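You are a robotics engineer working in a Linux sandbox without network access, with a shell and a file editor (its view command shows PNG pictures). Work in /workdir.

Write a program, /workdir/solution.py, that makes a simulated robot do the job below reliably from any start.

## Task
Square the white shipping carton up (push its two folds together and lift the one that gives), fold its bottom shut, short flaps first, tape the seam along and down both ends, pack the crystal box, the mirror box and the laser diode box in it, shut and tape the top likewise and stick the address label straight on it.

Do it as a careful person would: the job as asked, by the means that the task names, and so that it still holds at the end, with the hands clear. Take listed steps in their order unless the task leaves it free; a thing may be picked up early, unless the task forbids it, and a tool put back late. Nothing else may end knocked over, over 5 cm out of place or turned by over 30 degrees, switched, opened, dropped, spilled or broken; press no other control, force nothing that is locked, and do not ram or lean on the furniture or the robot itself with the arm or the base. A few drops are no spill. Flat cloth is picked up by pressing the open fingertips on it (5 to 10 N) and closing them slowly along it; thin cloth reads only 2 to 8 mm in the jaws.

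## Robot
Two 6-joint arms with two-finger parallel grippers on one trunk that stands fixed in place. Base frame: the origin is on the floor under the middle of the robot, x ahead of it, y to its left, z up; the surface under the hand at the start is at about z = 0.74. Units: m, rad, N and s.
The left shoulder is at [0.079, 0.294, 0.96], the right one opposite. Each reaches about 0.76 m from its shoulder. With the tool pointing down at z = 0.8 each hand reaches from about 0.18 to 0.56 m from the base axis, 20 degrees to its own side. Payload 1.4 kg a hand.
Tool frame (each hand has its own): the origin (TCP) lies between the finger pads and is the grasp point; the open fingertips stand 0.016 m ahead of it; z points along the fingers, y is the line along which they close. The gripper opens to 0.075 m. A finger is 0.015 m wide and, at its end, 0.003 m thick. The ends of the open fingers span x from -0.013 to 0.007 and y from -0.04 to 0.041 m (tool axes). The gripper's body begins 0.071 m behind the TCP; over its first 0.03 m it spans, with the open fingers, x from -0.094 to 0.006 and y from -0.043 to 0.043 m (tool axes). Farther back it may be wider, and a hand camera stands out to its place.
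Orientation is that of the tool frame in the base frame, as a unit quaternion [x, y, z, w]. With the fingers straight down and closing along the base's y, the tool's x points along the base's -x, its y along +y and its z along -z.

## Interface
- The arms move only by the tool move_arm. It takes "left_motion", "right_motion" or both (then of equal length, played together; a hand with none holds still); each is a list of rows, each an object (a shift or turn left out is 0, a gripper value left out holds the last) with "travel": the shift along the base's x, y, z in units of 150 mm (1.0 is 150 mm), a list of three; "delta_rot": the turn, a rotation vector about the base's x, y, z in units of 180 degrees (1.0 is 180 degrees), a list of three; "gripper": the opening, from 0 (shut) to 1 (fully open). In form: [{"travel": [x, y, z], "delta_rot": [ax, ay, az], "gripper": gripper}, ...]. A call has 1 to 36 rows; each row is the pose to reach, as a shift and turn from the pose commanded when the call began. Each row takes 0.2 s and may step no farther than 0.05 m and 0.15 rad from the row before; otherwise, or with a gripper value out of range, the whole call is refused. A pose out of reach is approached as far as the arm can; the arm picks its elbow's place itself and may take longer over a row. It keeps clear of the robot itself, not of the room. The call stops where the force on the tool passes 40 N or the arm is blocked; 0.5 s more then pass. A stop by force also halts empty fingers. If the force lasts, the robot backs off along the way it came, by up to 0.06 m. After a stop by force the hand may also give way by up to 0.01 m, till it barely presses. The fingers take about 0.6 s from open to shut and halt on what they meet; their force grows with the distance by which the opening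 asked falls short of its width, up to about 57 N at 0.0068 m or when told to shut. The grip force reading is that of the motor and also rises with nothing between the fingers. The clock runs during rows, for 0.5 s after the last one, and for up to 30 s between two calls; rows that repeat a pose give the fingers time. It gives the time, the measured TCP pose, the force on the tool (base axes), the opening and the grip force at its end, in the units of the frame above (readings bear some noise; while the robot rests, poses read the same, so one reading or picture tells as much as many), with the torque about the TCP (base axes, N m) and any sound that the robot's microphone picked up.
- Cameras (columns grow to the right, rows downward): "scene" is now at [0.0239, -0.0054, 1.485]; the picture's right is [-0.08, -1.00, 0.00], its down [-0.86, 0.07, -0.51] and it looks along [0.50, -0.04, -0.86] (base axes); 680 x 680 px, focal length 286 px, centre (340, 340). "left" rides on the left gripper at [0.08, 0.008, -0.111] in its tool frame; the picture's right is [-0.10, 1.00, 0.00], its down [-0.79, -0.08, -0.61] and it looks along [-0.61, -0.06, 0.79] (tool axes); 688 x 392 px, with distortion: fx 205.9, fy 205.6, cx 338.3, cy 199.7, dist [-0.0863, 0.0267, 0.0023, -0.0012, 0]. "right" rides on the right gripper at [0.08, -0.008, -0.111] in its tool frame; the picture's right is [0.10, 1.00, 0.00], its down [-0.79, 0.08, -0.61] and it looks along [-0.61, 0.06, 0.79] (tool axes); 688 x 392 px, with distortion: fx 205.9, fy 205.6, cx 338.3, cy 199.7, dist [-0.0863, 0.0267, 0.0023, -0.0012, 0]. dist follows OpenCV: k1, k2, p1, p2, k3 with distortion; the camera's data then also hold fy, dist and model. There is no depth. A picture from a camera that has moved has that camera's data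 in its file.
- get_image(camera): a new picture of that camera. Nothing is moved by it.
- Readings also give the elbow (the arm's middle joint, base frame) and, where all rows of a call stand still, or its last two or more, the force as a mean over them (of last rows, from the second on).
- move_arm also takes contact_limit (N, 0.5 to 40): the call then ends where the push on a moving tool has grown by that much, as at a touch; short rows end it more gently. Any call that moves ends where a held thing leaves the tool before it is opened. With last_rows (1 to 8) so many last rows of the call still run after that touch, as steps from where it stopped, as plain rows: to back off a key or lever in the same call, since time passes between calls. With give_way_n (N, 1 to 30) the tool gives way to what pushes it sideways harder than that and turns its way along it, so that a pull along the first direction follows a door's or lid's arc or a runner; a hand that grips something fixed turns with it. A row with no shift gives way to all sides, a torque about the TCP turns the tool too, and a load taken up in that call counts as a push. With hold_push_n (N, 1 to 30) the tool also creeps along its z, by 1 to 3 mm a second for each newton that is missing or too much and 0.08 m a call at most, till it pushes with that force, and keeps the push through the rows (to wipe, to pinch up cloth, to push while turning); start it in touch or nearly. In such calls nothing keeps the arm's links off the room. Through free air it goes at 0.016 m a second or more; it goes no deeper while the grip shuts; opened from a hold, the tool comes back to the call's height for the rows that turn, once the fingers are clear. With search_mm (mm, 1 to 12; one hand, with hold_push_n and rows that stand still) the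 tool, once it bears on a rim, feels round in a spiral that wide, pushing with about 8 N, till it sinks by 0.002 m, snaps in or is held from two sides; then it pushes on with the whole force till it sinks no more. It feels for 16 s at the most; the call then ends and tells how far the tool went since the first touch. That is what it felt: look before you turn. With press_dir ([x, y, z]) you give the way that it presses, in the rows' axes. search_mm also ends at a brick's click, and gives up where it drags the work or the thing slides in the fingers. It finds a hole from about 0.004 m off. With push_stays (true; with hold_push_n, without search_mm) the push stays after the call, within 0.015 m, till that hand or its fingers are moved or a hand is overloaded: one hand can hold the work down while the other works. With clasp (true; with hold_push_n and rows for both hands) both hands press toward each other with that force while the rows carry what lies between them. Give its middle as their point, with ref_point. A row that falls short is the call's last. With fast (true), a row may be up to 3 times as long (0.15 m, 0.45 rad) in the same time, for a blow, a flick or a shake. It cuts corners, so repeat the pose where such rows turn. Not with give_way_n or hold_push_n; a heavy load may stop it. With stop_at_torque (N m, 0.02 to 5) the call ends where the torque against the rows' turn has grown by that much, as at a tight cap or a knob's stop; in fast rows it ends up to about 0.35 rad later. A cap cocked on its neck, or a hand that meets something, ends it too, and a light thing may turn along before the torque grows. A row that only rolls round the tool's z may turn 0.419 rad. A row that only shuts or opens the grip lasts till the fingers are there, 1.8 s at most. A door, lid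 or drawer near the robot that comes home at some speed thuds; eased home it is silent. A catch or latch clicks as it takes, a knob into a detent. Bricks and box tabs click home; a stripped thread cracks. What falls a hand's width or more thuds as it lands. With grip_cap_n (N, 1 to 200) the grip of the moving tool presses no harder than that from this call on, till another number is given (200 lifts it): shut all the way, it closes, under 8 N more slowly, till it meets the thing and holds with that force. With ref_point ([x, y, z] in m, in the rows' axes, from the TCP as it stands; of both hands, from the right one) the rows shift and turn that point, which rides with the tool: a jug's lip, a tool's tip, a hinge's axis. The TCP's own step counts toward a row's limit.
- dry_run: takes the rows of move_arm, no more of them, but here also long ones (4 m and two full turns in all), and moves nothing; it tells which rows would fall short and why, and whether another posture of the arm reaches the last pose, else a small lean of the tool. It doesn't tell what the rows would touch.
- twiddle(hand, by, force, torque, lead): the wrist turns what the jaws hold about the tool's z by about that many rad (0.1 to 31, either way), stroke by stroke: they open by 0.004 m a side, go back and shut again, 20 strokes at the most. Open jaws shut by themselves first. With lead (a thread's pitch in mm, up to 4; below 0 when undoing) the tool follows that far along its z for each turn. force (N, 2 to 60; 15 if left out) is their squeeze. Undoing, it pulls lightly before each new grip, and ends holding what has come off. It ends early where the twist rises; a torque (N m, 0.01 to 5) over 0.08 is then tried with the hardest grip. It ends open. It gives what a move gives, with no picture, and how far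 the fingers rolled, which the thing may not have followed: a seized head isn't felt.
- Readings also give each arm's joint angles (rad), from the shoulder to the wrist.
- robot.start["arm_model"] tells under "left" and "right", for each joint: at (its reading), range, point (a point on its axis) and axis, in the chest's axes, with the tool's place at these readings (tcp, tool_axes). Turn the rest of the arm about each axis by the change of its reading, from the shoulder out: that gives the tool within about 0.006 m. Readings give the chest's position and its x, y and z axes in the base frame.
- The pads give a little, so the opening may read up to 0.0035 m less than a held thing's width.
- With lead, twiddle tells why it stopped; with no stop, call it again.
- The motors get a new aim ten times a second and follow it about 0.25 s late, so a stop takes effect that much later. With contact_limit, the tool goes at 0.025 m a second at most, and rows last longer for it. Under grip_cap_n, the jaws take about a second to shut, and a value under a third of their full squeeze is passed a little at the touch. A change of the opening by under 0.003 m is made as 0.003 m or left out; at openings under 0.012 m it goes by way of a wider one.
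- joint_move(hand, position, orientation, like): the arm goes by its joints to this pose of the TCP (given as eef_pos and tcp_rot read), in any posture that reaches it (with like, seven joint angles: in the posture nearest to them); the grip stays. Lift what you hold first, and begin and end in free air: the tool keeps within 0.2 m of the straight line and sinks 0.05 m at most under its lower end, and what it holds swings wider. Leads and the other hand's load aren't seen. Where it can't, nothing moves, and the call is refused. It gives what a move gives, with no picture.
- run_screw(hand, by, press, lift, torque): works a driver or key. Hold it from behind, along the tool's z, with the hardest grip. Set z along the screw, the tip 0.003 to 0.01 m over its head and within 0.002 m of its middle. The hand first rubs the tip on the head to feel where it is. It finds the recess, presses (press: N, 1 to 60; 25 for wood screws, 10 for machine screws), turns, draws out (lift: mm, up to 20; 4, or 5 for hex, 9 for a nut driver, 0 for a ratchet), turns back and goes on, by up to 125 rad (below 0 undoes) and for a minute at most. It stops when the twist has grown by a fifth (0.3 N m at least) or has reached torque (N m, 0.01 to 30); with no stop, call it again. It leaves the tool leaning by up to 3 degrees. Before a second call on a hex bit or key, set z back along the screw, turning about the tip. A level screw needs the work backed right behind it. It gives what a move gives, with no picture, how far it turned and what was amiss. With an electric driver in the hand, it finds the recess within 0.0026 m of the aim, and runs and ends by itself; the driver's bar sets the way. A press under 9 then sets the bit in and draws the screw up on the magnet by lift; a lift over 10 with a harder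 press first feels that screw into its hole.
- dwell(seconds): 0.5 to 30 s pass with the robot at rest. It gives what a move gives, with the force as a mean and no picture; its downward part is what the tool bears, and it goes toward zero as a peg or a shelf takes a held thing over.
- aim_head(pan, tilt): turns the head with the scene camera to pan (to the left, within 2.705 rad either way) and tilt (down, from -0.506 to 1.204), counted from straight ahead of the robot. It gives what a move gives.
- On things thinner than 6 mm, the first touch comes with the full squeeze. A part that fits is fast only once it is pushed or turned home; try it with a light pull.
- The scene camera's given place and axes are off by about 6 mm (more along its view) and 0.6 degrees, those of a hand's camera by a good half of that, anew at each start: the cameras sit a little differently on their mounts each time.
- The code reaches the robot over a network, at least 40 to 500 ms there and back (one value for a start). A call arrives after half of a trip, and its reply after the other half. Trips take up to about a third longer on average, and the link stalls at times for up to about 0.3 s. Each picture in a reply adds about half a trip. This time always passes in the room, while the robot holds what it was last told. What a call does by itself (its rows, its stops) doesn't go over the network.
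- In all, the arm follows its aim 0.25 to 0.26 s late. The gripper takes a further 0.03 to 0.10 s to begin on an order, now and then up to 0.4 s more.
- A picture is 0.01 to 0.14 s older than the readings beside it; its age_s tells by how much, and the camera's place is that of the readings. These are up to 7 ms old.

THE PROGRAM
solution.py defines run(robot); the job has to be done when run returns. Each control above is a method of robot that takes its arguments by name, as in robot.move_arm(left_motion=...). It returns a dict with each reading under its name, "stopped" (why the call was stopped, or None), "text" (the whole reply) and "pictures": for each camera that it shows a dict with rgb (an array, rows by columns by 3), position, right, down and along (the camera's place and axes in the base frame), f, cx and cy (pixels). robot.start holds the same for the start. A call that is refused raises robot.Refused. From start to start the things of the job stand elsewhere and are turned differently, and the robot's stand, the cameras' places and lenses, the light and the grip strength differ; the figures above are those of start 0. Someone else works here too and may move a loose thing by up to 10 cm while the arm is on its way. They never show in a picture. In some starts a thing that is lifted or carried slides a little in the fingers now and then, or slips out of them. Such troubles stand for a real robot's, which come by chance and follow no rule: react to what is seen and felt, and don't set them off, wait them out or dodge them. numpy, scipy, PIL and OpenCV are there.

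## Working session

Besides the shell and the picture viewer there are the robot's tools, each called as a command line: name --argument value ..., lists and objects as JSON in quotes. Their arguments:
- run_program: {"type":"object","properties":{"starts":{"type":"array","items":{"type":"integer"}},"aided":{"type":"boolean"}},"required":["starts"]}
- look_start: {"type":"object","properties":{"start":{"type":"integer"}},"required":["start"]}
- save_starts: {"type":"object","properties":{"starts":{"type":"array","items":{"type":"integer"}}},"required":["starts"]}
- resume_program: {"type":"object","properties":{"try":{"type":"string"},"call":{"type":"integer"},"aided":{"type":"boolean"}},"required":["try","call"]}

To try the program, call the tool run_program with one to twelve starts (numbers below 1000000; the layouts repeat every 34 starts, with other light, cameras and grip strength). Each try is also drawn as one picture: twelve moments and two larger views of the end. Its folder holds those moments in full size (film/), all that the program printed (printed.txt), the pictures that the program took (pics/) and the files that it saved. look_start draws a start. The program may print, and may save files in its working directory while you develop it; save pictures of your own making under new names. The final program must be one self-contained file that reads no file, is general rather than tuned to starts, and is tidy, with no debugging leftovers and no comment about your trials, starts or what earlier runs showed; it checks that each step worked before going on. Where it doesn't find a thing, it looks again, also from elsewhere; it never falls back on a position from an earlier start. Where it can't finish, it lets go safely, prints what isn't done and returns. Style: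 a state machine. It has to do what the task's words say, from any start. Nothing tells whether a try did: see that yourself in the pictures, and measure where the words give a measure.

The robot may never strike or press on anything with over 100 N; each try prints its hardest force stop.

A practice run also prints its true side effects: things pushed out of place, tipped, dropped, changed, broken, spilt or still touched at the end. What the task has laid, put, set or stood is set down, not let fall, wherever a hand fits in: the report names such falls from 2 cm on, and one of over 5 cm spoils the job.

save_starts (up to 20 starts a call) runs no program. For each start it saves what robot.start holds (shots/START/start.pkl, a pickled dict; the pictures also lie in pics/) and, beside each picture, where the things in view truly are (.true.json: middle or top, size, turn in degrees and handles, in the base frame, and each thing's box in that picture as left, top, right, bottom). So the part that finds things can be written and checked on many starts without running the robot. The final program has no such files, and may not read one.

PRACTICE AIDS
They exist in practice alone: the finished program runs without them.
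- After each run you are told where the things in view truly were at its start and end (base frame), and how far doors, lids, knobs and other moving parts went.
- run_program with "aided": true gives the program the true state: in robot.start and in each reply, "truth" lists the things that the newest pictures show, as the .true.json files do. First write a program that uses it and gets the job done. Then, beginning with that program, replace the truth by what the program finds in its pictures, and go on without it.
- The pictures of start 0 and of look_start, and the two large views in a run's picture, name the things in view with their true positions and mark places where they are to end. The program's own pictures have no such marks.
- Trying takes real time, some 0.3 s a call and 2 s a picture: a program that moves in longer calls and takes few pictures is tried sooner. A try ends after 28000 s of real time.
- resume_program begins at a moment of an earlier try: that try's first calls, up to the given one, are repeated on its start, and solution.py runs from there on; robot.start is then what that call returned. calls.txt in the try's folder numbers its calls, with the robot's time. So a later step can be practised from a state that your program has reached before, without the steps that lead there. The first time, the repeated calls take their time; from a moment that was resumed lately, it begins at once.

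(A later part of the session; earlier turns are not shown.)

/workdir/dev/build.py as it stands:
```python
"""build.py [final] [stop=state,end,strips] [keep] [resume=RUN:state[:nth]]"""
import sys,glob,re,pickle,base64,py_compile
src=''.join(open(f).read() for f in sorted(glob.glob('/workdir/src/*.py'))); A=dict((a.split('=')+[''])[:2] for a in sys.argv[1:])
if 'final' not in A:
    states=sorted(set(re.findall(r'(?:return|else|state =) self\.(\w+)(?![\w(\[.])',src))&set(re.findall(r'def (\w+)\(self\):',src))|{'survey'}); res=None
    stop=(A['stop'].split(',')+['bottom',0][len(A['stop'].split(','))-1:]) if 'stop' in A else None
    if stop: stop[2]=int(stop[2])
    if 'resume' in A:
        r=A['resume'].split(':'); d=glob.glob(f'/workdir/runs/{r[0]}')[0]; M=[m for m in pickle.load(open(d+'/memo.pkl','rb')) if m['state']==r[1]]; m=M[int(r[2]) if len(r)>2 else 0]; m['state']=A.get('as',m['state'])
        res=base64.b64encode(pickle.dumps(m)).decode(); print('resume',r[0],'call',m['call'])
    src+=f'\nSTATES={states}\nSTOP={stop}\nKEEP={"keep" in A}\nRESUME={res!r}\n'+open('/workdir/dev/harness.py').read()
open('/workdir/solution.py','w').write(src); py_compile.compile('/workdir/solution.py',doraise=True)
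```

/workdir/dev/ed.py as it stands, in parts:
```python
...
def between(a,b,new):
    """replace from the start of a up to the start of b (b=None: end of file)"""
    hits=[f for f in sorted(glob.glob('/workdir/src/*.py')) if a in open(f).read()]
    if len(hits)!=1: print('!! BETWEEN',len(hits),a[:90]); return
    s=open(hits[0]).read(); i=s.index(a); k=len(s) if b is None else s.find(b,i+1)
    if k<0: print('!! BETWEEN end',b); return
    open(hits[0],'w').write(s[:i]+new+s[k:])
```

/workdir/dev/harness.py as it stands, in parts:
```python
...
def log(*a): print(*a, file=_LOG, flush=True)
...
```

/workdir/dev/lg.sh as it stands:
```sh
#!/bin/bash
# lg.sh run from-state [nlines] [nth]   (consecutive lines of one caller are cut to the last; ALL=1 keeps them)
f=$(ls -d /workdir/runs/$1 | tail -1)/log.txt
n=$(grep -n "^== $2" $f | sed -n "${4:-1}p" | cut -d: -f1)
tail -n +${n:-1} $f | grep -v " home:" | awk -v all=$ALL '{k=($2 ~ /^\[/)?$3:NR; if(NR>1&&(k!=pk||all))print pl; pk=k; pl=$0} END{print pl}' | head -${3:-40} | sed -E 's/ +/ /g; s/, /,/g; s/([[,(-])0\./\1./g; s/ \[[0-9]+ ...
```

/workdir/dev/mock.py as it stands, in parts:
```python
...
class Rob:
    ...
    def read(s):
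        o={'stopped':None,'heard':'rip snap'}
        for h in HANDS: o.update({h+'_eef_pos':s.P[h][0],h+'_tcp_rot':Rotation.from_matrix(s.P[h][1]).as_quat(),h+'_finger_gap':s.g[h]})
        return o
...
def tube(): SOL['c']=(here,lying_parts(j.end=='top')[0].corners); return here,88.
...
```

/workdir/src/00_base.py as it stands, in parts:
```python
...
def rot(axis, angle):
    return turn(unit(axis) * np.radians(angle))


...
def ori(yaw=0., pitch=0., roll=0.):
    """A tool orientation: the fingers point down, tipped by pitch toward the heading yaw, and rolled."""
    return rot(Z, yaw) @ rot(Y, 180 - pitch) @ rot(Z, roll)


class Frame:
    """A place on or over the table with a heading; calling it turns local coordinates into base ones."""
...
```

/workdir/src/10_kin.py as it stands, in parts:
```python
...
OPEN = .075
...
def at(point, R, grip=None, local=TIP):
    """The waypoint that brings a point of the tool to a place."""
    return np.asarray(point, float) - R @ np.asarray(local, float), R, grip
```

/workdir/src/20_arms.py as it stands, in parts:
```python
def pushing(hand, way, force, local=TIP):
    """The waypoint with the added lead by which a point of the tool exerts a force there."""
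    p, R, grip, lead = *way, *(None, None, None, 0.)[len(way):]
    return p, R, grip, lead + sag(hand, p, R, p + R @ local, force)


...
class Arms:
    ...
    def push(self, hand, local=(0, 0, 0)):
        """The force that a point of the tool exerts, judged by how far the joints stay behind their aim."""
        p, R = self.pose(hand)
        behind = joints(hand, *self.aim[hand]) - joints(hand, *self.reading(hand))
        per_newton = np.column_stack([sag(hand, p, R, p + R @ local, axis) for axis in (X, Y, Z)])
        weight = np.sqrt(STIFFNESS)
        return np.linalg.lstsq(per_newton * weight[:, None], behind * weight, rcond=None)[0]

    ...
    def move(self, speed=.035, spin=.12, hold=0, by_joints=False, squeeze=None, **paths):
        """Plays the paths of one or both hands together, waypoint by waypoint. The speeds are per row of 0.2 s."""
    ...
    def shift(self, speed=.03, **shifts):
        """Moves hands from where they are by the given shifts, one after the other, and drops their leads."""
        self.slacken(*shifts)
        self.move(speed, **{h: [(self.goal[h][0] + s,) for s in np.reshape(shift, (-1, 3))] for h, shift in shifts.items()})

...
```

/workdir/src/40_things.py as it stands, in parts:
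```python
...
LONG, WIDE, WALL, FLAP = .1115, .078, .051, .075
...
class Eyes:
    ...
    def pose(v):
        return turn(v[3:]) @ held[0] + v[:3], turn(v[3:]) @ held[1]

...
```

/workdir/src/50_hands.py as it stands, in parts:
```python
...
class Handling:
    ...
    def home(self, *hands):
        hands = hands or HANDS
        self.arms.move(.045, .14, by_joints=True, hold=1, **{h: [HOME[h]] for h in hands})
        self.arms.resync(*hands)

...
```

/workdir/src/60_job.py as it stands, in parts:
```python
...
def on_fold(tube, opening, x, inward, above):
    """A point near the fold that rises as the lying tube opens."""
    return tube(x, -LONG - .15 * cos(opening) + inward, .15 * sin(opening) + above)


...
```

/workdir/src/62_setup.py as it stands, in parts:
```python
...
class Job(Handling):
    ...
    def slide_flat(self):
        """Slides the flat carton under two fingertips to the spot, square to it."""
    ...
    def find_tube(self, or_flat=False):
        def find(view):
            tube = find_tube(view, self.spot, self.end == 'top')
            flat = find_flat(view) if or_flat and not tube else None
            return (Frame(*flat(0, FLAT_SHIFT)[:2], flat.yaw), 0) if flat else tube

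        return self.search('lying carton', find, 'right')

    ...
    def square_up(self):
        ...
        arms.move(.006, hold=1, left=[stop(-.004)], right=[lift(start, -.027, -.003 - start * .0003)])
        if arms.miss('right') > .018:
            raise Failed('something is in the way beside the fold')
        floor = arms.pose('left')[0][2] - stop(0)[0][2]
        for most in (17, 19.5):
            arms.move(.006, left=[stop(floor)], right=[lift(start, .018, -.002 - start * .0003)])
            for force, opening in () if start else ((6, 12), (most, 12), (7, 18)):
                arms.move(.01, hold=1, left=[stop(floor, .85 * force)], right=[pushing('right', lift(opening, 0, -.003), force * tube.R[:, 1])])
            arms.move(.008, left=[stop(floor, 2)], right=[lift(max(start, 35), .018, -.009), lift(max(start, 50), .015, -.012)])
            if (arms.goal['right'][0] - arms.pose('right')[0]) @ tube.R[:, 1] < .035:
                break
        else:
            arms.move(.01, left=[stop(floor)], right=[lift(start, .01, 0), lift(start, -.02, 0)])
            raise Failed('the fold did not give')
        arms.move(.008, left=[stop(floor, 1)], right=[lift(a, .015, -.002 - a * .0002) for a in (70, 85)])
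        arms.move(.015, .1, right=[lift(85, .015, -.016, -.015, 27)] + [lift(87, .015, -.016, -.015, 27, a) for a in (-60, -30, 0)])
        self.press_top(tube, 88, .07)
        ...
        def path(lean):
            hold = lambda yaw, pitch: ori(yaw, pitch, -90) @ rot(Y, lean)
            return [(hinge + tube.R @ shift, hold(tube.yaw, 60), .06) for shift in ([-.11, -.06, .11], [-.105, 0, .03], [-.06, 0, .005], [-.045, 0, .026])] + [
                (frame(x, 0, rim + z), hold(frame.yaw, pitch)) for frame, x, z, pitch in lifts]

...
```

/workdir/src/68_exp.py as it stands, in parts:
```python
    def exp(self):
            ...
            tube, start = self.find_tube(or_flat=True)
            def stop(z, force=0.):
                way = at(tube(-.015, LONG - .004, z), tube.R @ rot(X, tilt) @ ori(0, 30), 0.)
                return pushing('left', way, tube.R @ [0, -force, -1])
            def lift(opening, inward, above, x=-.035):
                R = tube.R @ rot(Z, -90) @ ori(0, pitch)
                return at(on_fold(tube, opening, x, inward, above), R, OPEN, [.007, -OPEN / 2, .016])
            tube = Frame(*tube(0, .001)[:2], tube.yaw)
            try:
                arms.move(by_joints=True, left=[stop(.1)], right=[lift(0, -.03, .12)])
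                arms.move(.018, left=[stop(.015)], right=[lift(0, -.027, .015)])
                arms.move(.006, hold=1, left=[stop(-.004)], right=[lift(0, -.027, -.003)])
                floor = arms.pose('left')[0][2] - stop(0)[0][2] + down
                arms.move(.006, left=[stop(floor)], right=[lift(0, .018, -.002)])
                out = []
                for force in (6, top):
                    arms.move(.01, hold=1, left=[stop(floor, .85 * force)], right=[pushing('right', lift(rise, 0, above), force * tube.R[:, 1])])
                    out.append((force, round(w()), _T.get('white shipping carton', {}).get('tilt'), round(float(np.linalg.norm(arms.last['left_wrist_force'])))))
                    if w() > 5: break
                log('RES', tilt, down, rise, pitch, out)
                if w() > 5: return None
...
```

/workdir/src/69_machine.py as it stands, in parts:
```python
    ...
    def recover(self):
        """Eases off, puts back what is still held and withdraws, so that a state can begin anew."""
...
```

```bash
cd /workdir; rm src/68_exp.py; python3 - <<'E'
import sys; sys.path.insert(0,'dev'); from ed import *
sub("""        def stop(z, force=0.):
            way = at(tube(-.015, LONG - .004, z), tube.R @ rot(X, -34) @ ori(0, 30), 0.)""","""        def stop(z, force=0., tilt=34):
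            way = at(tube(-.015, LONG - .004, z), tube.R @ rot(X, -tilt) @ ori(0, 30), 0.)""")
between("        floor = arms.pose('left')[0][2] - stop(0)[0][2]","            arms.move(.008, left=[stop(floor, 2)], right=[lift(max(start, 35)","""        floor = arms.pose('left')[0][2] - stop(0)[0][2] + .002
        for most, rise, tilt in ((16, 15, 30), (17, 25, 23), (20, 12, 34)):
            arms.move(.006, left=[stop(floor, 0, tilt)], right=[lift(start, .018, -.002 - start * .0003)])
            for force, opening in () if start else ((6, rise), (.8 * most, rise), (most, rise), (7, rise + 6)):
                arms.move(.01, hold=1, left=[stop(floor, .85 * force, tilt)], right=[pushing('right', lift(opening, 0, -.003), force * tube.R[:, 1])])
""")
E
sed -n '/    def square_up/,/    def press_top/p' src/62_setup.py | sed -n 17,34p | cut -c1-170; python3 dev/build.py resume=140_start108:square_up stop=stand_up,bottom,0
```

```text
        if arms.miss('right') > .018:
            raise Failed('something is in the way beside the fold')
        floor = arms.pose('left')[0][2] - stop(0)[0][2] + .002
        for most, rise, tilt in ((16, 15, 30), (17, 25, 23), (20, 12, 34)):
            arms.move(.006, left=[stop(floor, 0, tilt)], right=[lift(start, .018, -.002 - start * .0003)])
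            for force, opening in () if start else ((6, rise), (.8 * most, rise), (most, rise), (7, rise + 6)):
                arms.move(.01, hold=1, left=[stop(floor, .85 * force, tilt)], right=[pushing('right', lift(opening, 0, -.003), force * tube.R[:, 1])])
            arms.move(.008, left=[stop(floor, 2)], right=[lift(max(start, 35), .018, -.009), lift(max(start, 50), .015, -.012)])
            if (arms.goal['right'][0] - arms.pose('right')[0]) @ tube.R[:, 1] < .035:
                break
        else:
            arms.move(.01, left=[stop(floor)], right=[lift(start, .01, 0), lift(start, -.02, 0)])
            raise Failed('the fold did not give')
        arms.move(.008, left=[stop(floor, 1)], right=[lift(a, .015, -.002 - a * .0002) for a in (70, 85)])
        arms.move(.015, .1, right=[lift(85, .015, -.016, -.015, 27)] + [lift(87, .015, -.016, -.015, 27, a) for a in (-60, -30, 0)])
        self.press_top(tube, 88, .07)
        arms.shift(.02, left=[[0, .015, .035], [-.02, .1, .15]])
        self.overfold(tube, .07)
resume 140_start108 call 93
```

resume_program --try "140_start108" --call 93 --aided true

```text
start 108: the program ran to its end; ended at 498 s after 167 calls; force stops 0; side effects: none; picture: runs/144_start108/film.png
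truly, at the start (base frame, m): crystal box middle [0.383, 0.244, 0.757], turned 105.0 degrees; white shipping carton inside top [0.448, -0.06, 0.818], turned -97.0 degrees; mirror box middle [0.393, 0.116, 0.757], turned -168.0 degrees; laser diode box middle [0.306, 0.132, 0.755], turned -134.0 degrees; address label middle [0.58, 0.163, 0.815], turned -103.0 degrees; white shipping carton front bottom flap middle [0.405, -0.054, 0.742], turned to 0.0 degrees (shut 90.0, open 0.0); white shipping carton left bottom flap middle [0.413, -0.02, 0.748], turned to 0.0 degrees (shut 90.0, open 0.0); white shipping carton back bottom flap middle [0.386, -0.203, 0.751], turned to 0.0 degrees (shut 90.0, open 0.0); white shipping carton left wall middle [0.497, -0.031, 0.748], turned to 2.0 degrees (shut 90.0, open 0.0); white shipping carton back wall middle [0.474, -0.214, 0.751], turned to 178.0 degrees (shut 90.0, open 0.0); label feeder middle [0.605, 0.157, 0.777], turned -103.0 degrees; white shipping carton left top flap middle [0.581, -0.041, 0.748], turned to 0.0 degrees (shut 90.0, open 0.0); white shipping carton front top flap middle [0.581, -0.077, 0.742], turned to 0.0 degrees (shut 90.0, open 0.0); white shipping carton back top flap middle [0.562, -0.225, 0.751], turned to 0.0 degrees (shut 90.0, open 0.0)
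truly, at the end (base frame, m): white shipping carton middle [0.425, -0.075, 0.742], turned -90.0 degrees; crystal box middle [0.383, 0.244, 0.757], turned 105.0 degrees; white shipping carton inside top [0.381, -0.075, 0.818], turned -90.0 degrees; mirror box middle [0.431, 0.144, 0.757], turned 158.0 degrees; laser diode box middle [0.483, 0.346, 0.755], turned -108.0 degrees; address label middle [0.58, 0.163, 0.815], turned -103.0 degrees; red tape gun middle [0.385, -0.557, 0.769], turned -110.0 degrees; white shipping carton left bottom flap middle [0.34, 0.04, 0.819], turned to -0.7 degrees (shut 90.0, open 0.0); white shipping carton left wall middle [0.425, 0.04, 0.819], turned to 92.2 degrees (shut 90.0, open 0.0); white shipping carton right bottom flap middle [0.341, -0.184, 0.819], turned to 0.3 degrees (shut 90.0, open 0.0); white shipping carton back bottom flap middle [0.337, -0.069, 0.895], turned to 0.1 degrees (shut 90.0, open 0.0); white shipping carton right wall middle [0.426, -0.184, 0.819], turned to 92.2 degrees (shut 90.0, open 0.0); white shipping carton left top flap middle [0.51, 0.04, 0.819], turned to 1.0 degrees (shut 90.0, open 0.0); white shipping carton back wall middle [0.425, -0.069, 0.895], turned to 87.8 degrees (shut 90.0, open 0.0)
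truly, parts that move: white shipping carton front bottom flap turns from 90 (shut) to 0 (open) degrees: 0 at the start, 0 to 1.3 on the way, 1.1 at the end; white shipping carton left bottom flap turns from 90 (shut) to 0 (open) degrees: 0 at the start, -0.9 to 0.4 on the way, -0.7 at the end; white shipping carton back bottom flap turns from 90 (shut) to 0 (open) degrees: 0 at the start, 0 to 0.2 on the way, 0.1 at the end; white shipping carton left wall turns from 90 (shut) to 0 (open) degrees: 2 at the start, 2 to 135 on the way, 92.2 at the end; white shipping carton back wall turns from 90 (shut) to 0 (open) degrees: 178 at the start, 45 to 178 on the way, 87.8 at the end; white shipping carton left top flap turns from 90 (shut) to 0 (open) degrees: 0 at the start, -0.2 to 1 on the way, 1 at the end; white shipping carton front top flap turns from 90 (shut) to 0 (open) degrees: 0 at the start, 0 to 0.6 on the way, 0.5 at the end; white shipping carton back top flap turns from 90 (shut) to 0 (open) degrees: 0 at the start, 0 to 0.1 on the way, 0.1 at the end
square_up: the fold did not give
square_up: the fold did not give
square_up: the fold did not give
square_up: the fold did not give
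The job is at its end.
```

```bash
cd /workdir; ALL=1 dev/lg.sh '144_start108' 'square_up' 22 1 | grep -v ODD | cut -c1-150; python3 dev/build.py resume=140_start70:slide_flat stop=stand_up,bottom,0
```

```text
== square_up bottom call 93 t 140 | 
 ? find_tube False None T(.423,-.093,-1.0)
 ? find_flat (.422,-.166,-.2) T(.423,-.093,-1.0)
 95 :1363 l e[-3,6,-5] F[1,-2,-2] g0 r e[-2,0,0] F[0,0,0] g75 | C[.423,-.093,.742] y-91 w2
 96 :1364 l e[-4,6,-5] F[1,-1,-2] g0 r e[2,0,3] F[0,0,-1] g75 | C[.423,-.093,.742] y-91 w2
 97 :1365 l e[-6,6,6] F[6,-9,-13] g0 r e[2,0,3] F[0,0,-1] g75 | C[.423,-.093,.742] y-91 w2
 98 :1370 l e[-5,6,-2] F[2,-3,-5] g0 r e[1,-14,-1] F[0,2,1] g75 | C[.424,-.078,.742] y-91 w2
 99 :1372 l e[-6,4,0] F[2,-9,-5] g0 r e[1,4,1] F[0,6,-1] g75 | C[.424,-.077,.755] y-91 t6 w2
 100 :1372 l e[-5,2,1] F[2,-15,-5] g0 LAG83 r e[3,8,4] F[0,13,-2] g75 LAG80 | C[.424,-.077,.756] y-90 t6 w2
 101 :1372 l e[-5,1,1] F[2,-17,-5] g0 LAG103 r e[5,10,7] a5 F[0,16,-3] g75 LAG99 | C[.425,-.077,.757] y-90 t7 w2
 102 :1372 l e[-5,4,0] F[2,-9,-5] g0 r e[3,3,1] F[0,7,0] g75 LAG46 | C[.424,-.077,.759] y-90 t8 w2
 103 :1373 l e[-6,5,-1] F[3,-6,-6] g0 r e[1,-43,-2] a10 F[0,7,-1] g75 | C[.423,-.074,.774] y-91 t16 w2
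 104 :1370 l e[-5,6,-1] F[2,-2,-4] g0 r e[2,-14,2] F[0,2,-1] g75 | C[.424,-.078,.743] y-91 w2
 105 :1372 l e[-5,4,-1] F[2,-7,-4] g0 r e[1,-1,0] F[0,7,0] g75 | C[.424,-.077,.762] y-91 t10 w2
 106 :1372 l e[-5,1,1] F[2,-14,-4] g0 LAG98 r e[5,4,6] F[0,14,-3] g75 LAG88 | C[.425,-.076,.764] y-90 t11 w2
 107 :1372 l e[-4,0,2] F[2,-17,-4] g0 LAG122 r e[7,7,10] F[0,17,-5] g75 LAG108 | C[.426,-.076,.765] y-90 t11 w2
 108 :1372 l e[-5,3,0] F[2,-8,-4] g0 LAG51 r e[3,-4,1] F[0,8,-1] g75 LAG52 | C[.424,-.076,.766] y-90 t12 w2
 109 :1373 l e[-5,5,-1] F[3,-6,-6] g0 r e[1,-42,-1] a10 F[0,7,-1] g75 | C[.423,-.073,.774] y-91 t16 w2
 110 :1370 l e[-5,6,-2] F[3,-4,-6] g0 r e[1,-14,2] F[0,2,-1] g75 | C[.424,-.078,.743] y-91 t1 w2
 111 :1372 l e[-6,4,0] F[3,-9,-6] g0 r e[0,5,-1] F[0,6,1] g75 | C[.423,-.078,.751] y-91 t4 w2
 112 :1372 l e[-5,2,1] F[2,-18,-5] g0 LAG97 r e[5,11,7] a6 F[0,16,-3] g75 LAG99 | C[.425,-.076,.754] y-90 t6 w2
 113 :1372 l e[-5,2,2] F[2,-22,-5] g0 LAG120 r e[9,14,10] a8 F[0,20,-4] g75 LAG122 | C[.426,-.076,.756] y-89 t6 w2
resume 140_start70 call 75
```

```bash
cd /workdir; grep "square_up:1372\|== square" runs/144_start108/log.txt | awk '/==/{print;n=0;next}{n++; if(n%4==3||n%4==2)print}' | sed 's/square_up:1372//; s/ LAG[0-9]*//g; s/ a0//g' | cut -c1-150 | tail -22; for r in runs/1[0-4]*; do f=$r/log.txt; grep "square_up:" $f 2>/dev/null | grep -v ODD | awk -v r=$(basename $r) '{ if (match($0,/ w[0-9]+/)) {w=substr($0,RSTART+2,RLENGTH-2)+0; if (w>5 && !d) {d=1; match($0,/ r e.*g75/); print r, NR, substr($0,RSTART,RLENGTH), "w" w}}}'; done | cut -c1-90 | tail -50
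```

```text
  134 [225]  l e[-5,1,1] a2 F[2,-17,-4] g0 m46 r e[4,10,7] a5 F[0,16,-3] g75 m38   | C[0.425, -0.08, 0.758] y-89 t7 w2
  139 [240]  l e[-4,1,1] a2 F[2,-14,-4] g0 m50 r e[4,4,7] a4 F[0,14,-3] g75 m37   | C[0.425, -0.078, 0.765] y-89 t11 w2
  140 [241]  l e[-4,0,1] a2 F[2,-17,-4] g0 m50 r e[6,6,10] a4 F[0,18,-5] g75 m37   | C[0.426, -0.078, 0.766] y-89 t11 w2
  145 [255]  l e[-5,2,1] a1 F[3,-18,-5] g0 m44 r e[4,11,6] a6 F[0,16,-3] g75 m38   | C[0.426, -0.079, 0.755] y-89 t5 w2
  146 [257]  l e[-5,1,2] a2 F[3,-22,-5] g0 m44 r e[6,13,9] a7 F[0,20,-4] g75 m38   | C[0.426, -0.079, 0.756] y-89 t6 w2
== square_up bottom call 159 t 280 | C[0.426, -0.097, 0.742] y-89 t0 w2
  166 [294]  l e[-5,2,1] a2 F[2,-14,-5] g0 m47 r e[3,7,5] a4 F[0,13,-2] g75 m39   | C[0.428, -0.082, 0.756] y-89 t6 w2
  167 [296]  l e[-5,1,1] a2 F[2,-17,-4] g0 m47 r e[5,10,7] a5 F[0,16,-3] g75 m39   | C[0.428, -0.081, 0.757] y-89 t7 w2
  172 [310]  l e[-4,1,1] a2 F[2,-14,-4] g0 m51 r e[4,4,8] a3 F[0,14,-4] g75 m38   | C[0.428, -0.081, 0.765] y-89 t11 w2
  173 [312]  l e[-4,0,2] a3 F[2,-17,-4] g0 m51 r e[6,6,10] a4 F[0,18,-5] g75 m38   | C[0.429, -0.08, 0.766] y-88 t11 w2
  178 [326]  l e[-5,2,1] a2 F[3,-18,-5] g0 m45 r e[5,10,5] a4 F[-1,16,-2] g75 m39   | C[0.428, -0.081, 0.755] y-88 t5 w2
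  179 [328]  l e[-5,1,2] a2 F[3,-21,-5] g0 m45 r e[6,13,8] a7 F[0,20,-4] g75 m39   | C[0.429, -0.081, 0.756] y-88 t6 w2
== square_up bottom call 206 t 370 | C[0.42, -0.098, 0.742] y-91 t0 w2
  213 [384]  l e[-4,3,1] a1 F[2,-14,-5] g0 m47 r e[3,8,3] a3 F[0,12,-1] g75 m37   | C[0.422, -0.081, 0.756] y-91 t6 w2
  214 [386]  l e[-4,2,2] a2 F[2,-17,-5] g0 m47 r e[6,10,6] a4 F[0,16,-3] g75 m37   | C[0.422, -0.081, 0.757] y-90 t7 w2
  219 [400]  l e[-3,2,1] a2 F[1,-14,-4] g0 m51 r e[6,5,6] a3 F[0,14,-3] g75 m36   | C[0.423, -0.081, 0.764] y-91 t11 w2
  220 [402]  l e[-3,1,2] a2 F[1,-17,-4] g0 m51 r e[6,7,10] a5 F[1,17,-5] g75 m36   | C[0.423, -0.08, 0.765] y-91 t11 w2
  225 [416]  l e[-3,2,1] a1 F[2,-18,-5] g0 m45 r e[6,11,6] a5 F[0,15,-3] g75 m37   | C[0.423, -0.081, 0.754] y-90 t6 w2
  226 [417]  l e[-3,1,2] a2 F[2,-21,-5] g0 m45 r e[10,13,8] a6 F[0,19,-3] g75 m37   | C[0.424, -0.081, 0.755] y-90 t6 w2
== square_up bottom call 239 t 441 | C[0.421, -0.097, 0.742] y-90 t0 w2
  246 [455]  l e[-4,1,1] a1 F[2,-14,-4] g0 m47 r e[1,6,3] a3 F[0,13,-2] g75 m37   | C[0.423, -0.082, 0.755] y-91 t7 w2
  247 [456]  l e[-4,1,2] a2 F[2,-17,-4] g0 m47 r e[2,13,8] a5 F[0,15,-4] g75 m37   | C[0.423, -0.082, 0.743] y-90 t1 w21
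102_start35 15  r e[7,11,10] a6 F[0,17,-5] g75 w17
102_start37 6  r e[10,12,10] a6 F[0,17,-4] g75 w16
102_start39 6  r e[8,12,12] a6 F[0,17,-6] g75 w18
102_start40 11  r e[0,2,-1] a1 F[0,6,0] g75 w12
105_start46 6  r e[10,12,12] a7 F[0,17,-6] g75 w18
105_start48 6  r e[6,12,10] a7 F[0,17,-5] g75 w18
105_start60 21  r e[5,11,10] a6 F[1,17,-5] g75 w18
105_start74 6  w19
105_start83 6  r e[6,12,15] a6 F[0,17,-8] g75 w19
105_start92 6  r e[12,14,11] a7 F[-1,17,-5] g75 w19
111_start126 6  r e[9,14,10] a7 F[0,17,-5] g75 w18
111_start42 12  r e[8,11,14] a6 F[0,17,-7] g75 w19
111_start43 6  r e[8,13,12] a7 F[1,17,-7] g75 w19
111_start44 6  r e[9,11,11] a6 F[0,17,-5] g75 w18
111_start47 6  r e[6,12,12] a6 F[0,17,-6] g75 w18
111_start82 6  r e[12,12,14] a7 F[0,17,-6] g75 w19
113_start42 6  r e[3,5,3] a2 F[0,9,-2] g75 w15
114_start42 6  r e[3,5,3] a2 F[0,9,-2] g75 w14
117_start42 21  r e[3,-2,-2] a1 F[0,7,2] g75 w12
117_start43 10  r e[1,-7,0] a1 F[0,2,-1] g75 w86
117_start50 21  r e[2,-1,-2] a1 F[0,7,2] g75 w8
117_start51 15  r e[1,-8,0] a2 F[0,2,-1] g75 w87
117_start53 16  r e[8,12,7] a6 F[0,15,-3] g75 w15
117_start54 22  r e[4,5,4] a3 F[0,10,-2] g75 w14
118_start42 13  r e[1,3,0] a2 F[0,6,0] g75 w11
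119_start42 9  r e[6,6,6] a4 F[0,13,-3] g75 w16
121_start42 6  r e[7,11,12] a6 F[0,17,-6] g75 w18
122_start54 28  r e[3,7,-2] a2 F[-1,5,2] g75 w10
123_start54 11  r e[1,4,-3] a2 F[-1,6,2] g75 w7
124_start54 11  r e[9,12,8] a6 F[-1,15,-4] g75 w15
125_start54 7  r e[5,11,6] a5 F[-1,14,-3] g75 w15
126_start42 6  r e[3,10,7] a5 F[0,17,-3] g75 w16
127_start55 6  r e[4,17,9] a7 F[0,16,-4] g75 w18
127_start56 6  r e[3,13,10] a6 F[1,17,-5] g75 w18
127_start57 25  r e[7,15,11] a7 F[1,19,-5] g75 w18
127_start59 6  r e[4,11,6] a5 F[0,17,-3] g75 w16
127_start61 6  r e[1,13,7] a6 F[1,17,-4] g75 w17
127_start62 6  r e[5,13,8] a7 F[1,17,-4] g75 w16
135_start36 6  r e[6,11,9] a6 F[1,17,-6] g75 w17
136_start36 6  r e[5,11,10] a5 F[1,17,-7] g75 w18
136_start67 6  r e[3,13,9] a5 F[0,16,-5] g75 w18
140_start108 34  r e[3,14,9] a6 F[0,16,-4] g75 w18
140_start114 6  r e[4,11,10] a6 F[1,17,-5] g75 w18
140_start63 6  r e[4,12,9] a5 F[0,17,-4] g75 w17
140_start64 6  r e[1,13,7] a5 F[0,17,-4] g75 w17
140_start66 12  r e[0,14,8] a5 F[1,16,-4] g75 w16
144_start108 95  r e[2,13,8] a5 F[0,15,-4] g75 w21
```

```bash
cd /workdir; cat > src/68_exp.py <<'E'

    def exp(self):
        arms = self.arms
        w = lambda: 180 - _T['white shipping carton back wall']['now']
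        V = ((-16, -.001, 12, 12, 0), (-16, -.001, 12, -6, 0), (-23, 0, 12, -6, 0), (-46, .001, 12, 12, 0), (-30, .002, 45, 12, 0), (-30, .002, 45, 0, 0), (-30, .002, 0, 12, 0),
             (5, .001, 12, 12, 1), (5, .001, 12, -6, 1), (-30, .002, 12, 35, 0))
        for top, (tilt, down, rise, pitch, face) in product((9, 12, 15), V):
            self.home()
            tube, start = self.find_tube(or_flat=True)
            if tube.p[1] > -.05:
                self.slide_flat(); tube, start = self.find_tube(or_flat=True)
            def stop(z, force=0.):
                way = at(tube(-.015, LONG - .004, z), tube.R @ rot(X, tilt) @ ori(0, 30), 0.)
                if face: way = at(tube(0, LONG, z), tube.R @ ori(90, tilt), .05, [.007, 0, .016])
                return pushing('left', way, tube.R @ [0, -force, -1])
            def lift(opening, inward, above, x=-.035):
                R = tube.R @ rot(Z, -90) @ ori(0, pitch)
                return at(on_fold(tube, opening, x, inward, above), R, OPEN, [.007, -OPEN / 2, .016])
            tube = Frame(*tube(0, .005)[:2], tube.yaw)
            out = []
            try:
                arms.move(by_joints=True, left=[stop(.1)], right=[lift(0, -.03, .12)])
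                arms.move(.018, left=[stop(.015)], right=[lift(0, -.027, .015)])
                arms.move(.006, hold=1, left=[stop(-.004)], right=[lift(0, -.027, -.003)])
                floor = arms.pose('left')[0][2] - stop(0)[0][2] + down
                arms.move(.006, left=[stop(floor)], right=[lift(0, .018, -.002)])
                for force in (6, top):
                    arms.move(.01, hold=1, left=[stop(floor, .85 * force)], right=[pushing('right', lift(rise, 0 if rise < 30 else -.025, -.003), force * tube.R[:, 1])])
                    out.append((force, round(w()), _T.get('white shipping carton', {}).get('tilt'), round(arms.push('right')[1])))
                log('RES', tilt, down, rise, pitch, face, out)
                if w() > 5: return None
                arms.move(.01, left=[stop(floor)], right=[lift(0, .01, 0), lift(0, -.02, 0)])
                arms.shift(.02, left=[[0, .01, .05]], right=[.05 * Z])
            except Failed as e:
                log('RES', tilt, down, rise, pitch, 'failed', out); self.recover()
        return None
E
python3 dev/build.py resume=140_start108:square_up as=exp
```

```text
resume 140_start108 call 93
```

resume_program --try "140_start108" --call 93 --aided true

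```text
start 108: the program ran to its end; ended at 686 s after 268 calls; force stops 0; side effects: pk carton is still touched; pk carton back is still touched; picture: runs/145_start108/film.png
truly, at the start (base frame, m): crystal box middle [0.383, 0.244, 0.757], turned 105.0 degrees; white shipping carton inside top [0.448, -0.06, 0.818], turned -97.0 degrees; mirror box middle [0.393, 0.116, 0.757], turned -168.0 degrees; laser diode box middle [0.306, 0.132, 0.755], turned -134.0 degrees; address label middle [0.58, 0.163, 0.815], turned -103.0 degrees; white shipping carton front bottom flap middle [0.405, -0.054, 0.742], turned to 0.0 degrees (shut 90.0, open 0.0); white shipping carton left bottom flap middle [0.413, -0.02, 0.748], turned to 0.0 degrees (shut 90.0, open 0.0); white shipping carton back bottom flap middle [0.386, -0.203, 0.751], turned to 0.0 degrees (shut 90.0, open 0.0); white shipping carton left wall middle [0.497, -0.031, 0.748], turned to 2.0 degrees (shut 90.0, open 0.0); white shipping carton back wall middle [0.474, -0.214, 0.751], turned to 178.0 degrees (shut 90.0, open 0.0); label feeder middle [0.605, 0.157, 0.777], turned -103.0 degrees; white shipping carton left top flap middle [0.581, -0.041, 0.748], turned to 0.0 degrees (shut 90.0, open 0.0); white shipping carton front top flap middle [0.581, -0.077, 0.742], turned to 0.0 degrees (shut 90.0, open 0.0); white shipping carton back top flap middle [0.562, -0.225, 0.751], turned to 0.0 degrees (shut 90.0, open 0.0)
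truly, at the end (base frame, m): white shipping carton middle [0.425, -0.078, 0.743], turned -91.0 degrees; crystal box middle [0.383, 0.244, 0.757], turned 105.0 degrees; white shipping carton inside top [0.378, -0.077, 0.819], turned -91.0 degrees; mirror box middle [0.431, 0.144, 0.757], turned 158.0 degrees; laser diode box middle [0.483, 0.346, 0.755], turned -108.0 degrees; address label middle [0.58, 0.163, 0.815], turned -103.0 degrees; white shipping carton left wall middle [0.425, -0.04, 0.767], turned to 15.9 degrees (shut 90.0, open 0.0); white shipping carton left bottom flap middle [0.34, -0.038, 0.766], turned to -0.7 degrees (shut 90.0, open 0.0); white shipping carton back wall middle [0.42, -0.222, 0.788], turned to 164.1 degrees (shut 90.0, open 0.0); white shipping carton right bottom flap middle [0.335, -0.259, 0.762], turned to 1.0 degrees (shut 90.0, open 0.0); white shipping carton front bottom flap middle [0.336, -0.076, 0.742], turned to 1.4 degrees (shut 90.0, open 0.0); white shipping carton left top flap middle [0.51, -0.042, 0.769], turned to 0.0 degrees (shut 90.0, open 0.0); white shipping carton back top flap middle [0.509, -0.225, 0.79], turned to 0.4 degrees (shut 90.0, open 0.0); white shipping carton back bottom flap middle [0.331, -0.22, 0.786], turned to -0.5 degrees (shut 90.0, open 0.0); white shipping carton front top flap middle [0.514, -0.08, 0.745], turned to 0.3 degrees (shut 90.0, open 0.0); label feeder middle [0.605, 0.157, 0.777], turned -103.0 degrees
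truly, parts that move: white shipping carton front bottom flap turns from 90 (shut) to 0 (open) degrees: 0 at the start, 0 to 1.4 on the way, 1.4 at the end; white shipping carton left bottom flap turns from 90 (shut) to 0 (open) degrees: 0 at the start, -0.7 to 0.4 on the way, -0.7 at the end; white shipping carton back bottom flap turns from 90 (shut) to 0 (open) degrees: 0 at the start, -0.5 to 0.4 on the way, -0.5 at the end; white shipping carton left wall turns from 90 (shut) to 0 (open) degrees: 2 at the start, 2 to 15.9 on the way, 15.9 at the end; white shipping carton back wall turns from 90 (shut) to 0 (open) degrees: 178 at the start, 164.1 to 178 on the way, 164.1 at the end; white shipping carton left top flap turns from 90 (shut) to 0 (open) degrees: 0 at the start, -0.1 to 0.1 on the way, 0 at the end; white shipping carton front top flap turns from 90 (shut) to 0 (open) degrees: 0 at the start, 0 to 0.5 on the way, 0.3 at the end; white shipping carton back top flap turns from 90 (shut) to 0 (open) degrees: 0 at the start, 0 to 0.4 on the way, 0.4 at the end
The job is at its end.
```

```bash
cd /workdir; grep "RES\|Error" runs/145_start108/log.txt | cut -c1-170
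```

```text
RES -16 -0.001 12 12 0 [(6, 2, 5, 6), (9, 2, 5, 9)]
RES -16 -0.001 12 -6 0 [(6, 2, 5, 6), (9, 2, 5, 9)]
RES -23 0 12 -6 0 [(6, 2, 5, 6), (9, 2, 6, 9)]
RES -46 0.001 12 12 0 [(6, 2, 5, 6), (9, 2, 5, 9)]
RES -30 0.002 45 12 0 [(6, 2, 17, 6), (9, 2, 18, 9)]
RES -30 0.002 45 0 0 [(6, 2, 17, 6), (9, 2, 18, 9)]
RES -30 0.002 0 12 0 [(6, 2, 0, 6), (9, 2, 0, 9)]
RES 5 0.001 12 12 1 [(6, 2, 4, 6), (9, 2, 5, 9)]
RES 5 0.001 12 -6 1 [(6, 2, 5, 6), (9, 2, 5, 9)]
RES -30 0.002 12 35 0 [(6, 2, 4, 7), (9, 2, 4, 9)]
RES -16 -0.001 12 12 0 [(6, 2, 5, 6), (12, 2, 5, 12)]
RES -16 -0.001 12 -6 0 [(6, 2, 5, 6), (12, 2, 6, 12)]
RES -23 0 12 -6 0 [(6, 2, 5, 6), (12, 2, 6, 12)]
RES -46 0.001 12 12 0 [(6, 2, 5, 6), (12, 2, 5, 12)]
RES -30 0.002 45 12 0 [(6, 2, 17, 6), (12, 2, 18, 12)]
RES -30 0.002 45 0 0 [(6, 2, 18, 6), (12, 2, 19, 12)]
RES -30 0.002 0 12 0 [(6, 2, 0, 6), (12, 2, 1, 11)]
RES 5 0.001 12 12 1 [(6, 2, 5, 6), (12, 2, 5, 12)]
RES 5 0.001 12 -6 1 [(6, 2, 5, 5), (12, 2, 6, 12)]
RES -30 0.002 12 35 0 [(6, 2, 4, 7), (12, 2, 4, 13)]
RES -16 -0.001 12 12 0 [(6, 2, 5, 6), (15, 2, 6, 15)]
RES -16 -0.001 12 -6 0 [(6, 2, 5, 6), (15, 2, 6, 16)]
RES -23 0 12 -6 0 [(6, 2, 5, 6), (15, 2, 6, 15)]
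RES -46 0.001 12 12 0 [(6, 2, 5, 6), (15, 16, 1, 15)]
```

```bash
cd /workdir; python3 - <<'E'
s=open('src/68_exp.py').read()
a=s.index("        V = "); b=s.index("            self.home()")
s=s[:a]+"""        V = ((-34, .002, 12, 12, 1), (-34, .002, 12, 12, 2), (-34, .002, 12, 12, 3), (-55, .002, 12, 12, 0))
        for top, (tilt, down, rise, pitch, face) in product((9, 12, 15, 15), V):
"""+s[b:]
s=s.replace("                if face: way = at(tube(0, LONG, z), tube.R @ ori(90, tilt), .05, [.007, 0, .016])\n","")
s=s.replace("""                R = tube.R @ rot(Z, -90) @ ori(0, pitch)
""","""                R = tube.R @ rot(Z, -90 - 14 * (face == 1)) @ ori(0, pitch)
                if face == 1: x = -.017
                if face == 2: return at(on_fold(tube, opening, -.015, inward, above), R, 0., [.007, 0, .016])
                if face == 3: return at(on_fold(tube, opening, -.015, inward, above), tube.R @ rot(X, 20) @ ori(0, 15), 0., [0, .003, .016])
""")
open('src/68_exp.py','w').write(s)
E
python3 dev/build.py resume=140_start108:square_up as=exp
```

```text
resume 140_start108 call 93
```

resume_program --try "140_start108" --call 93 --aided true

```text
start 108: the program ran to its end; ended at 427 s after 148 calls; force stops 0; side effects: pk carton is still touched; pk carton right is still touched; pk carton left is still touched; picture: runs/146_start108/film.png
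truly, at the start (base frame, m): crystal box middle [0.383, 0.244, 0.757], turned 105.0 degrees; white shipping carton inside top [0.448, -0.06, 0.818], turned -97.0 degrees; mirror box middle [0.393, 0.116, 0.757], turned -168.0 degrees; laser diode box middle [0.306, 0.132, 0.755], turned -134.0 degrees; address label middle [0.58, 0.163, 0.815], turned -103.0 degrees; white shipping carton front bottom flap middle [0.405, -0.054, 0.742], turned to 0.0 degrees (shut 90.0, open 0.0); white shipping carton left bottom flap middle [0.413, -0.02, 0.748], turned to 0.0 degrees (shut 90.0, open 0.0); white shipping carton back bottom flap middle [0.386, -0.203, 0.751], turned to 0.0 degrees (shut 90.0, open 0.0); white shipping carton left wall middle [0.497, -0.031, 0.748], turned to 2.0 degrees (shut 90.0, open 0.0); white shipping carton back wall middle [0.474, -0.214, 0.751], turned to 178.0 degrees (shut 90.0, open 0.0); label feeder middle [0.605, 0.157, 0.777], turned -103.0 degrees; white shipping carton left top flap middle [0.581, -0.041, 0.748], turned to 0.0 degrees (shut 90.0, open 0.0); white shipping carton front top flap middle [0.581, -0.077, 0.742], turned to 0.0 degrees (shut 90.0, open 0.0); white shipping carton back top flap middle [0.562, -0.225, 0.751], turned to 0.0 degrees (shut 90.0, open 0.0)
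truly, at the end (base frame, m): white shipping carton middle [0.416, -0.081, 0.742], turned -91.0 degrees; crystal box middle [0.383, 0.244, 0.757], turned 105.0 degrees; white shipping carton inside top [0.371, -0.08, 0.819], turned -91.0 degrees; mirror box middle [0.461, 0.134, 0.757], turned 159.0 degrees; laser diode box middle [0.483, 0.346, 0.755], turned -108.0 degrees; address label middle [0.58, 0.163, 0.815], turned -103.0 degrees; white shipping carton left wall middle [0.416, -0.042, 0.768], turned to 17.0 degrees (shut 90.0, open 0.0); white shipping carton left bottom flap middle [0.331, -0.04, 0.767], turned to 0.3 degrees (shut 90.0, open 0.0); white shipping carton back wall middle [0.413, -0.224, 0.79], turned to 163.0 degrees (shut 90.0, open 0.0); white shipping carton right bottom flap middle [0.328, -0.261, 0.763], turned to 0.0 degrees (shut 90.0, open 0.0); white shipping carton left top flap middle [0.501, -0.043, 0.769], turned to 0.1 degrees (shut 90.0, open 0.0); white shipping carton back top flap middle [0.502, -0.225, 0.79], turned to 0.4 degrees (shut 90.0, open 0.0); white shipping carton front bottom flap middle [0.327, -0.079, 0.742], turned to 0.5 degrees (shut 90.0, open 0.0); white shipping carton back bottom flap middle [0.324, -0.222, 0.789], turned to 0.4 degrees (shut 90.0, open 0.0); white shipping carton front top flap middle [0.505, -0.082, 0.743], turned to 0.0 degrees (shut 90.0, open 0.0); label feeder middle [0.605, 0.157, 0.777], turned -103.0 degrees
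truly, parts that move: white shipping carton front bottom flap turns from 90 (shut) to 0 (open) degrees: 0 at the start, 0 to 0.5 on the way, 0.5 at the end; white shipping carton left bottom flap turns from 90 (shut) to 0 (open) degrees: 0 at the start, 0 to 0.4 on the way, 0.3 at the end; white shipping carton back bottom flap turns from 90 (shut) to 0 (open) degrees: 0 at the start, 0 to 0.4 on the way, 0.4 at the end; white shipping carton left wall turns from 90 (shut) to 0 (open) degrees: 2 at the start, 2 to 17 on the way, 17 at the end; white shipping carton back wall turns from 90 (shut) to 0 (open) degrees: 178 at the start, 163 to 178 on the way, 163 at the end; white shipping carton left top flap turns from 90 (shut) to 0 (open) degrees: 0 at the start, 0 to 0.2 on the way, 0.1 at the end; white shipping carton front top flap turns from 90 (shut) to 0 (open) degrees: 0 at the start, 0 to 0.2 on the way, 0 at the end; white shipping carton back top flap turns from 90 (shut) to 0 (open) degrees: 0 at the start, 0 to 0.4 on the way, 0.4 at the end
The job is at its end.
```

```bash
cd /workdir; grep "RES\|Error" runs/146_start108/log.txt | cut -c1-170
```

```text
RES -34 0.002 12 12 1 [(6, 2, 5, 6), (9, 2, 5, 9)]
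RES -34 0.002 12 12 2 [(6, 2, 4, 6), (9, 2, 5, 9)]
RES -34 0.002 12 12 3 [(6, 2, 5, 6), (9, 2, 5, 9)]
RES -55 0.002 12 12 0 [(6, 2, 0, 0), (9, 2, 0, 0)]
RES -34 0.002 12 12 1 [(6, 2, 5, 6), (12, 2, 6, 11)]
RES -34 0.002 12 12 2 [(6, 2, 5, 6), (12, 2, 6, 12)]
RES -34 0.002 12 12 3 [(6, 2, 5, 6), (12, 2, 5, 12)]
RES -55 0.002 12 12 0 [(6, 2, 0, 1), (12, 2, 0, 0)]
RES -34 0.002 12 12 1 [(6, 2, 4, 6), (15, 2, 5, 15)]
RES -34 0.002 12 12 2 [(6, 2, 4, 6), (15, 2, 5, 15)]
RES -34 0.002 12 12 3 [(6, 2, 5, 6), (15, 2, 6, 15)]
RES -55 0.002 12 12 0 [(6, 2, 5, 6), (15, 17, 0, 14)]
```

```bash
cd /workdir; rm src/68_exp.py; python3 - <<'E'
import sys; sys.path.insert(0,'dev'); from ed import *
sub("((16, 15, 30), (17, 25, 23), (20, 12, 34))","((17, 12, 34), (17, 12, 46), (19, 20, 50))")
sub("((6, rise), (.8 * most, rise), (most, rise), (7, rise + 6))","((6, rise), (most, rise), (7, rise + 6))")
sub("floor = arms.pose('left')[0][2] - stop(0)[0][2] + .002","floor = arms.pose('left')[0][2] - stop(0)[0][2] + .001")
E
python3 dev/build.py resume=140_start108:square_up stop=stand_up,bottom,0
```

```text
resume 140_start108 call 93
```

resume_program --try "140_start108" --call 93 --aided true

```text
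start 108: the program ran to its end; ended at 276 s after 55 calls; force stops 0; side effects: none; picture: runs/147_start108/film.png
truly, at the start (base frame, m): crystal box middle [0.383, 0.244, 0.757], turned 105.0 degrees; white shipping carton inside top [0.448, -0.06, 0.818], turned -97.0 degrees; mirror box middle [0.393, 0.116, 0.757], turned -168.0 degrees; laser diode box middle [0.306, 0.132, 0.755], turned -134.0 degrees; address label middle [0.58, 0.163, 0.815], turned -103.0 degrees; white shipping carton front bottom flap middle [0.405, -0.054, 0.742], turned to 0.0 degrees (shut 90.0, open 0.0); white shipping carton left bottom flap middle [0.413, -0.02, 0.748], turned to 0.0 degrees (shut 90.0, open 0.0); white shipping carton back bottom flap middle [0.386, -0.203, 0.751], turned to 0.0 degrees (shut 90.0, open 0.0); white shipping carton left wall middle [0.497, -0.031, 0.748], turned to 2.0 degrees (shut 90.0, open 0.0); white shipping carton back wall middle [0.474, -0.214, 0.751], turned to 178.0 degrees (shut 90.0, open 0.0); label feeder middle [0.605, 0.157, 0.777], turned -103.0 degrees; white shipping carton left top flap middle [0.581, -0.041, 0.748], turned to 0.0 degrees (shut 90.0, open 0.0); white shipping carton front top flap middle [0.581, -0.077, 0.742], turned to 0.0 degrees (shut 90.0, open 0.0); white shipping carton back top flap middle [0.562, -0.225, 0.751], turned to 0.0 degrees (shut 90.0, open 0.0)
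truly, at the end (base frame, m): white shipping carton middle [0.428, -0.074, 0.742], turned -91.0 degrees; crystal box middle [0.383, 0.244, 0.757], turned 105.0 degrees; white shipping carton inside top [0.383, -0.074, 0.818], turned -91.0 degrees; mirror box middle [0.437, 0.144, 0.757], turned 158.0 degrees; laser diode box middle [0.483, 0.346, 0.755], turned -108.0 degrees; address label middle [0.58, 0.163, 0.815], turned -103.0 degrees; red tape gun middle [0.385, -0.557, 0.769], turned -110.0 degrees; white shipping carton left bottom flap middle [0.344, 0.042, 0.819], turned to -0.6 degrees (shut 90.0, open 0.0); white shipping carton right bottom flap middle [0.342, -0.182, 0.819], turned to 0.2 degrees (shut 90.0, open 0.0); white shipping carton left wall middle [0.429, 0.041, 0.819], turned to 92.2 degrees (shut 90.0, open 0.0); white shipping carton back bottom flap middle [0.339, -0.067, 0.895], turned to 0.2 degrees (shut 90.0, open 0.0); white shipping carton right wall middle [0.427, -0.183, 0.819], turned to 92.2 degrees (shut 90.0, open 0.0); white shipping carton left top flap middle [0.514, 0.039, 0.819], turned to 1.0 degrees (shut 90.0, open 0.0); white shipping carton back wall middle [0.428, -0.068, 0.895], turned to 87.8 degrees (shut 90.0, open 0.0)
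truly, parts that move: white shipping carton front bottom flap turns from 90 (shut) to 0 (open) degrees: 0 at the start, 0 to 1.2 on the way, 1.2 at the end; white shipping carton left bottom flap turns from 90 (shut) to 0 (open) degrees: 0 at the start, -0.6 to 0.4 on the way, -0.6 at the end; white shipping carton back bottom flap turns from 90 (shut) to 0 (open) degrees: 0 at the start, 0 to 0.2 on the way, 0.2 at the end; white shipping carton left wall turns from 90 (shut) to 0 (open) degrees: 2 at the start, 2 to 135 on the way, 92.2 at the end; white shipping carton back wall turns from 90 (shut) to 0 (open) degrees: 178 at the start, 45 to 178 on the way, 87.8 at the end; white shipping carton left top flap turns from 90 (shut) to 0 (open) degrees: 0 at the start, 0 to 1 on the way, 1 at the end; white shipping carton front top flap turns from 90 (shut) to 0 (open) degrees: 0 at the start, 0 to 0.3 on the way, 0.3 at the end; white shipping carton back top flap turns from 90 (shut) to 0 (open) degrees: 0 at the start, 0 to 0.1 on the way, -0 at the end
square_up: the fold did not give
The job is at its end.
```

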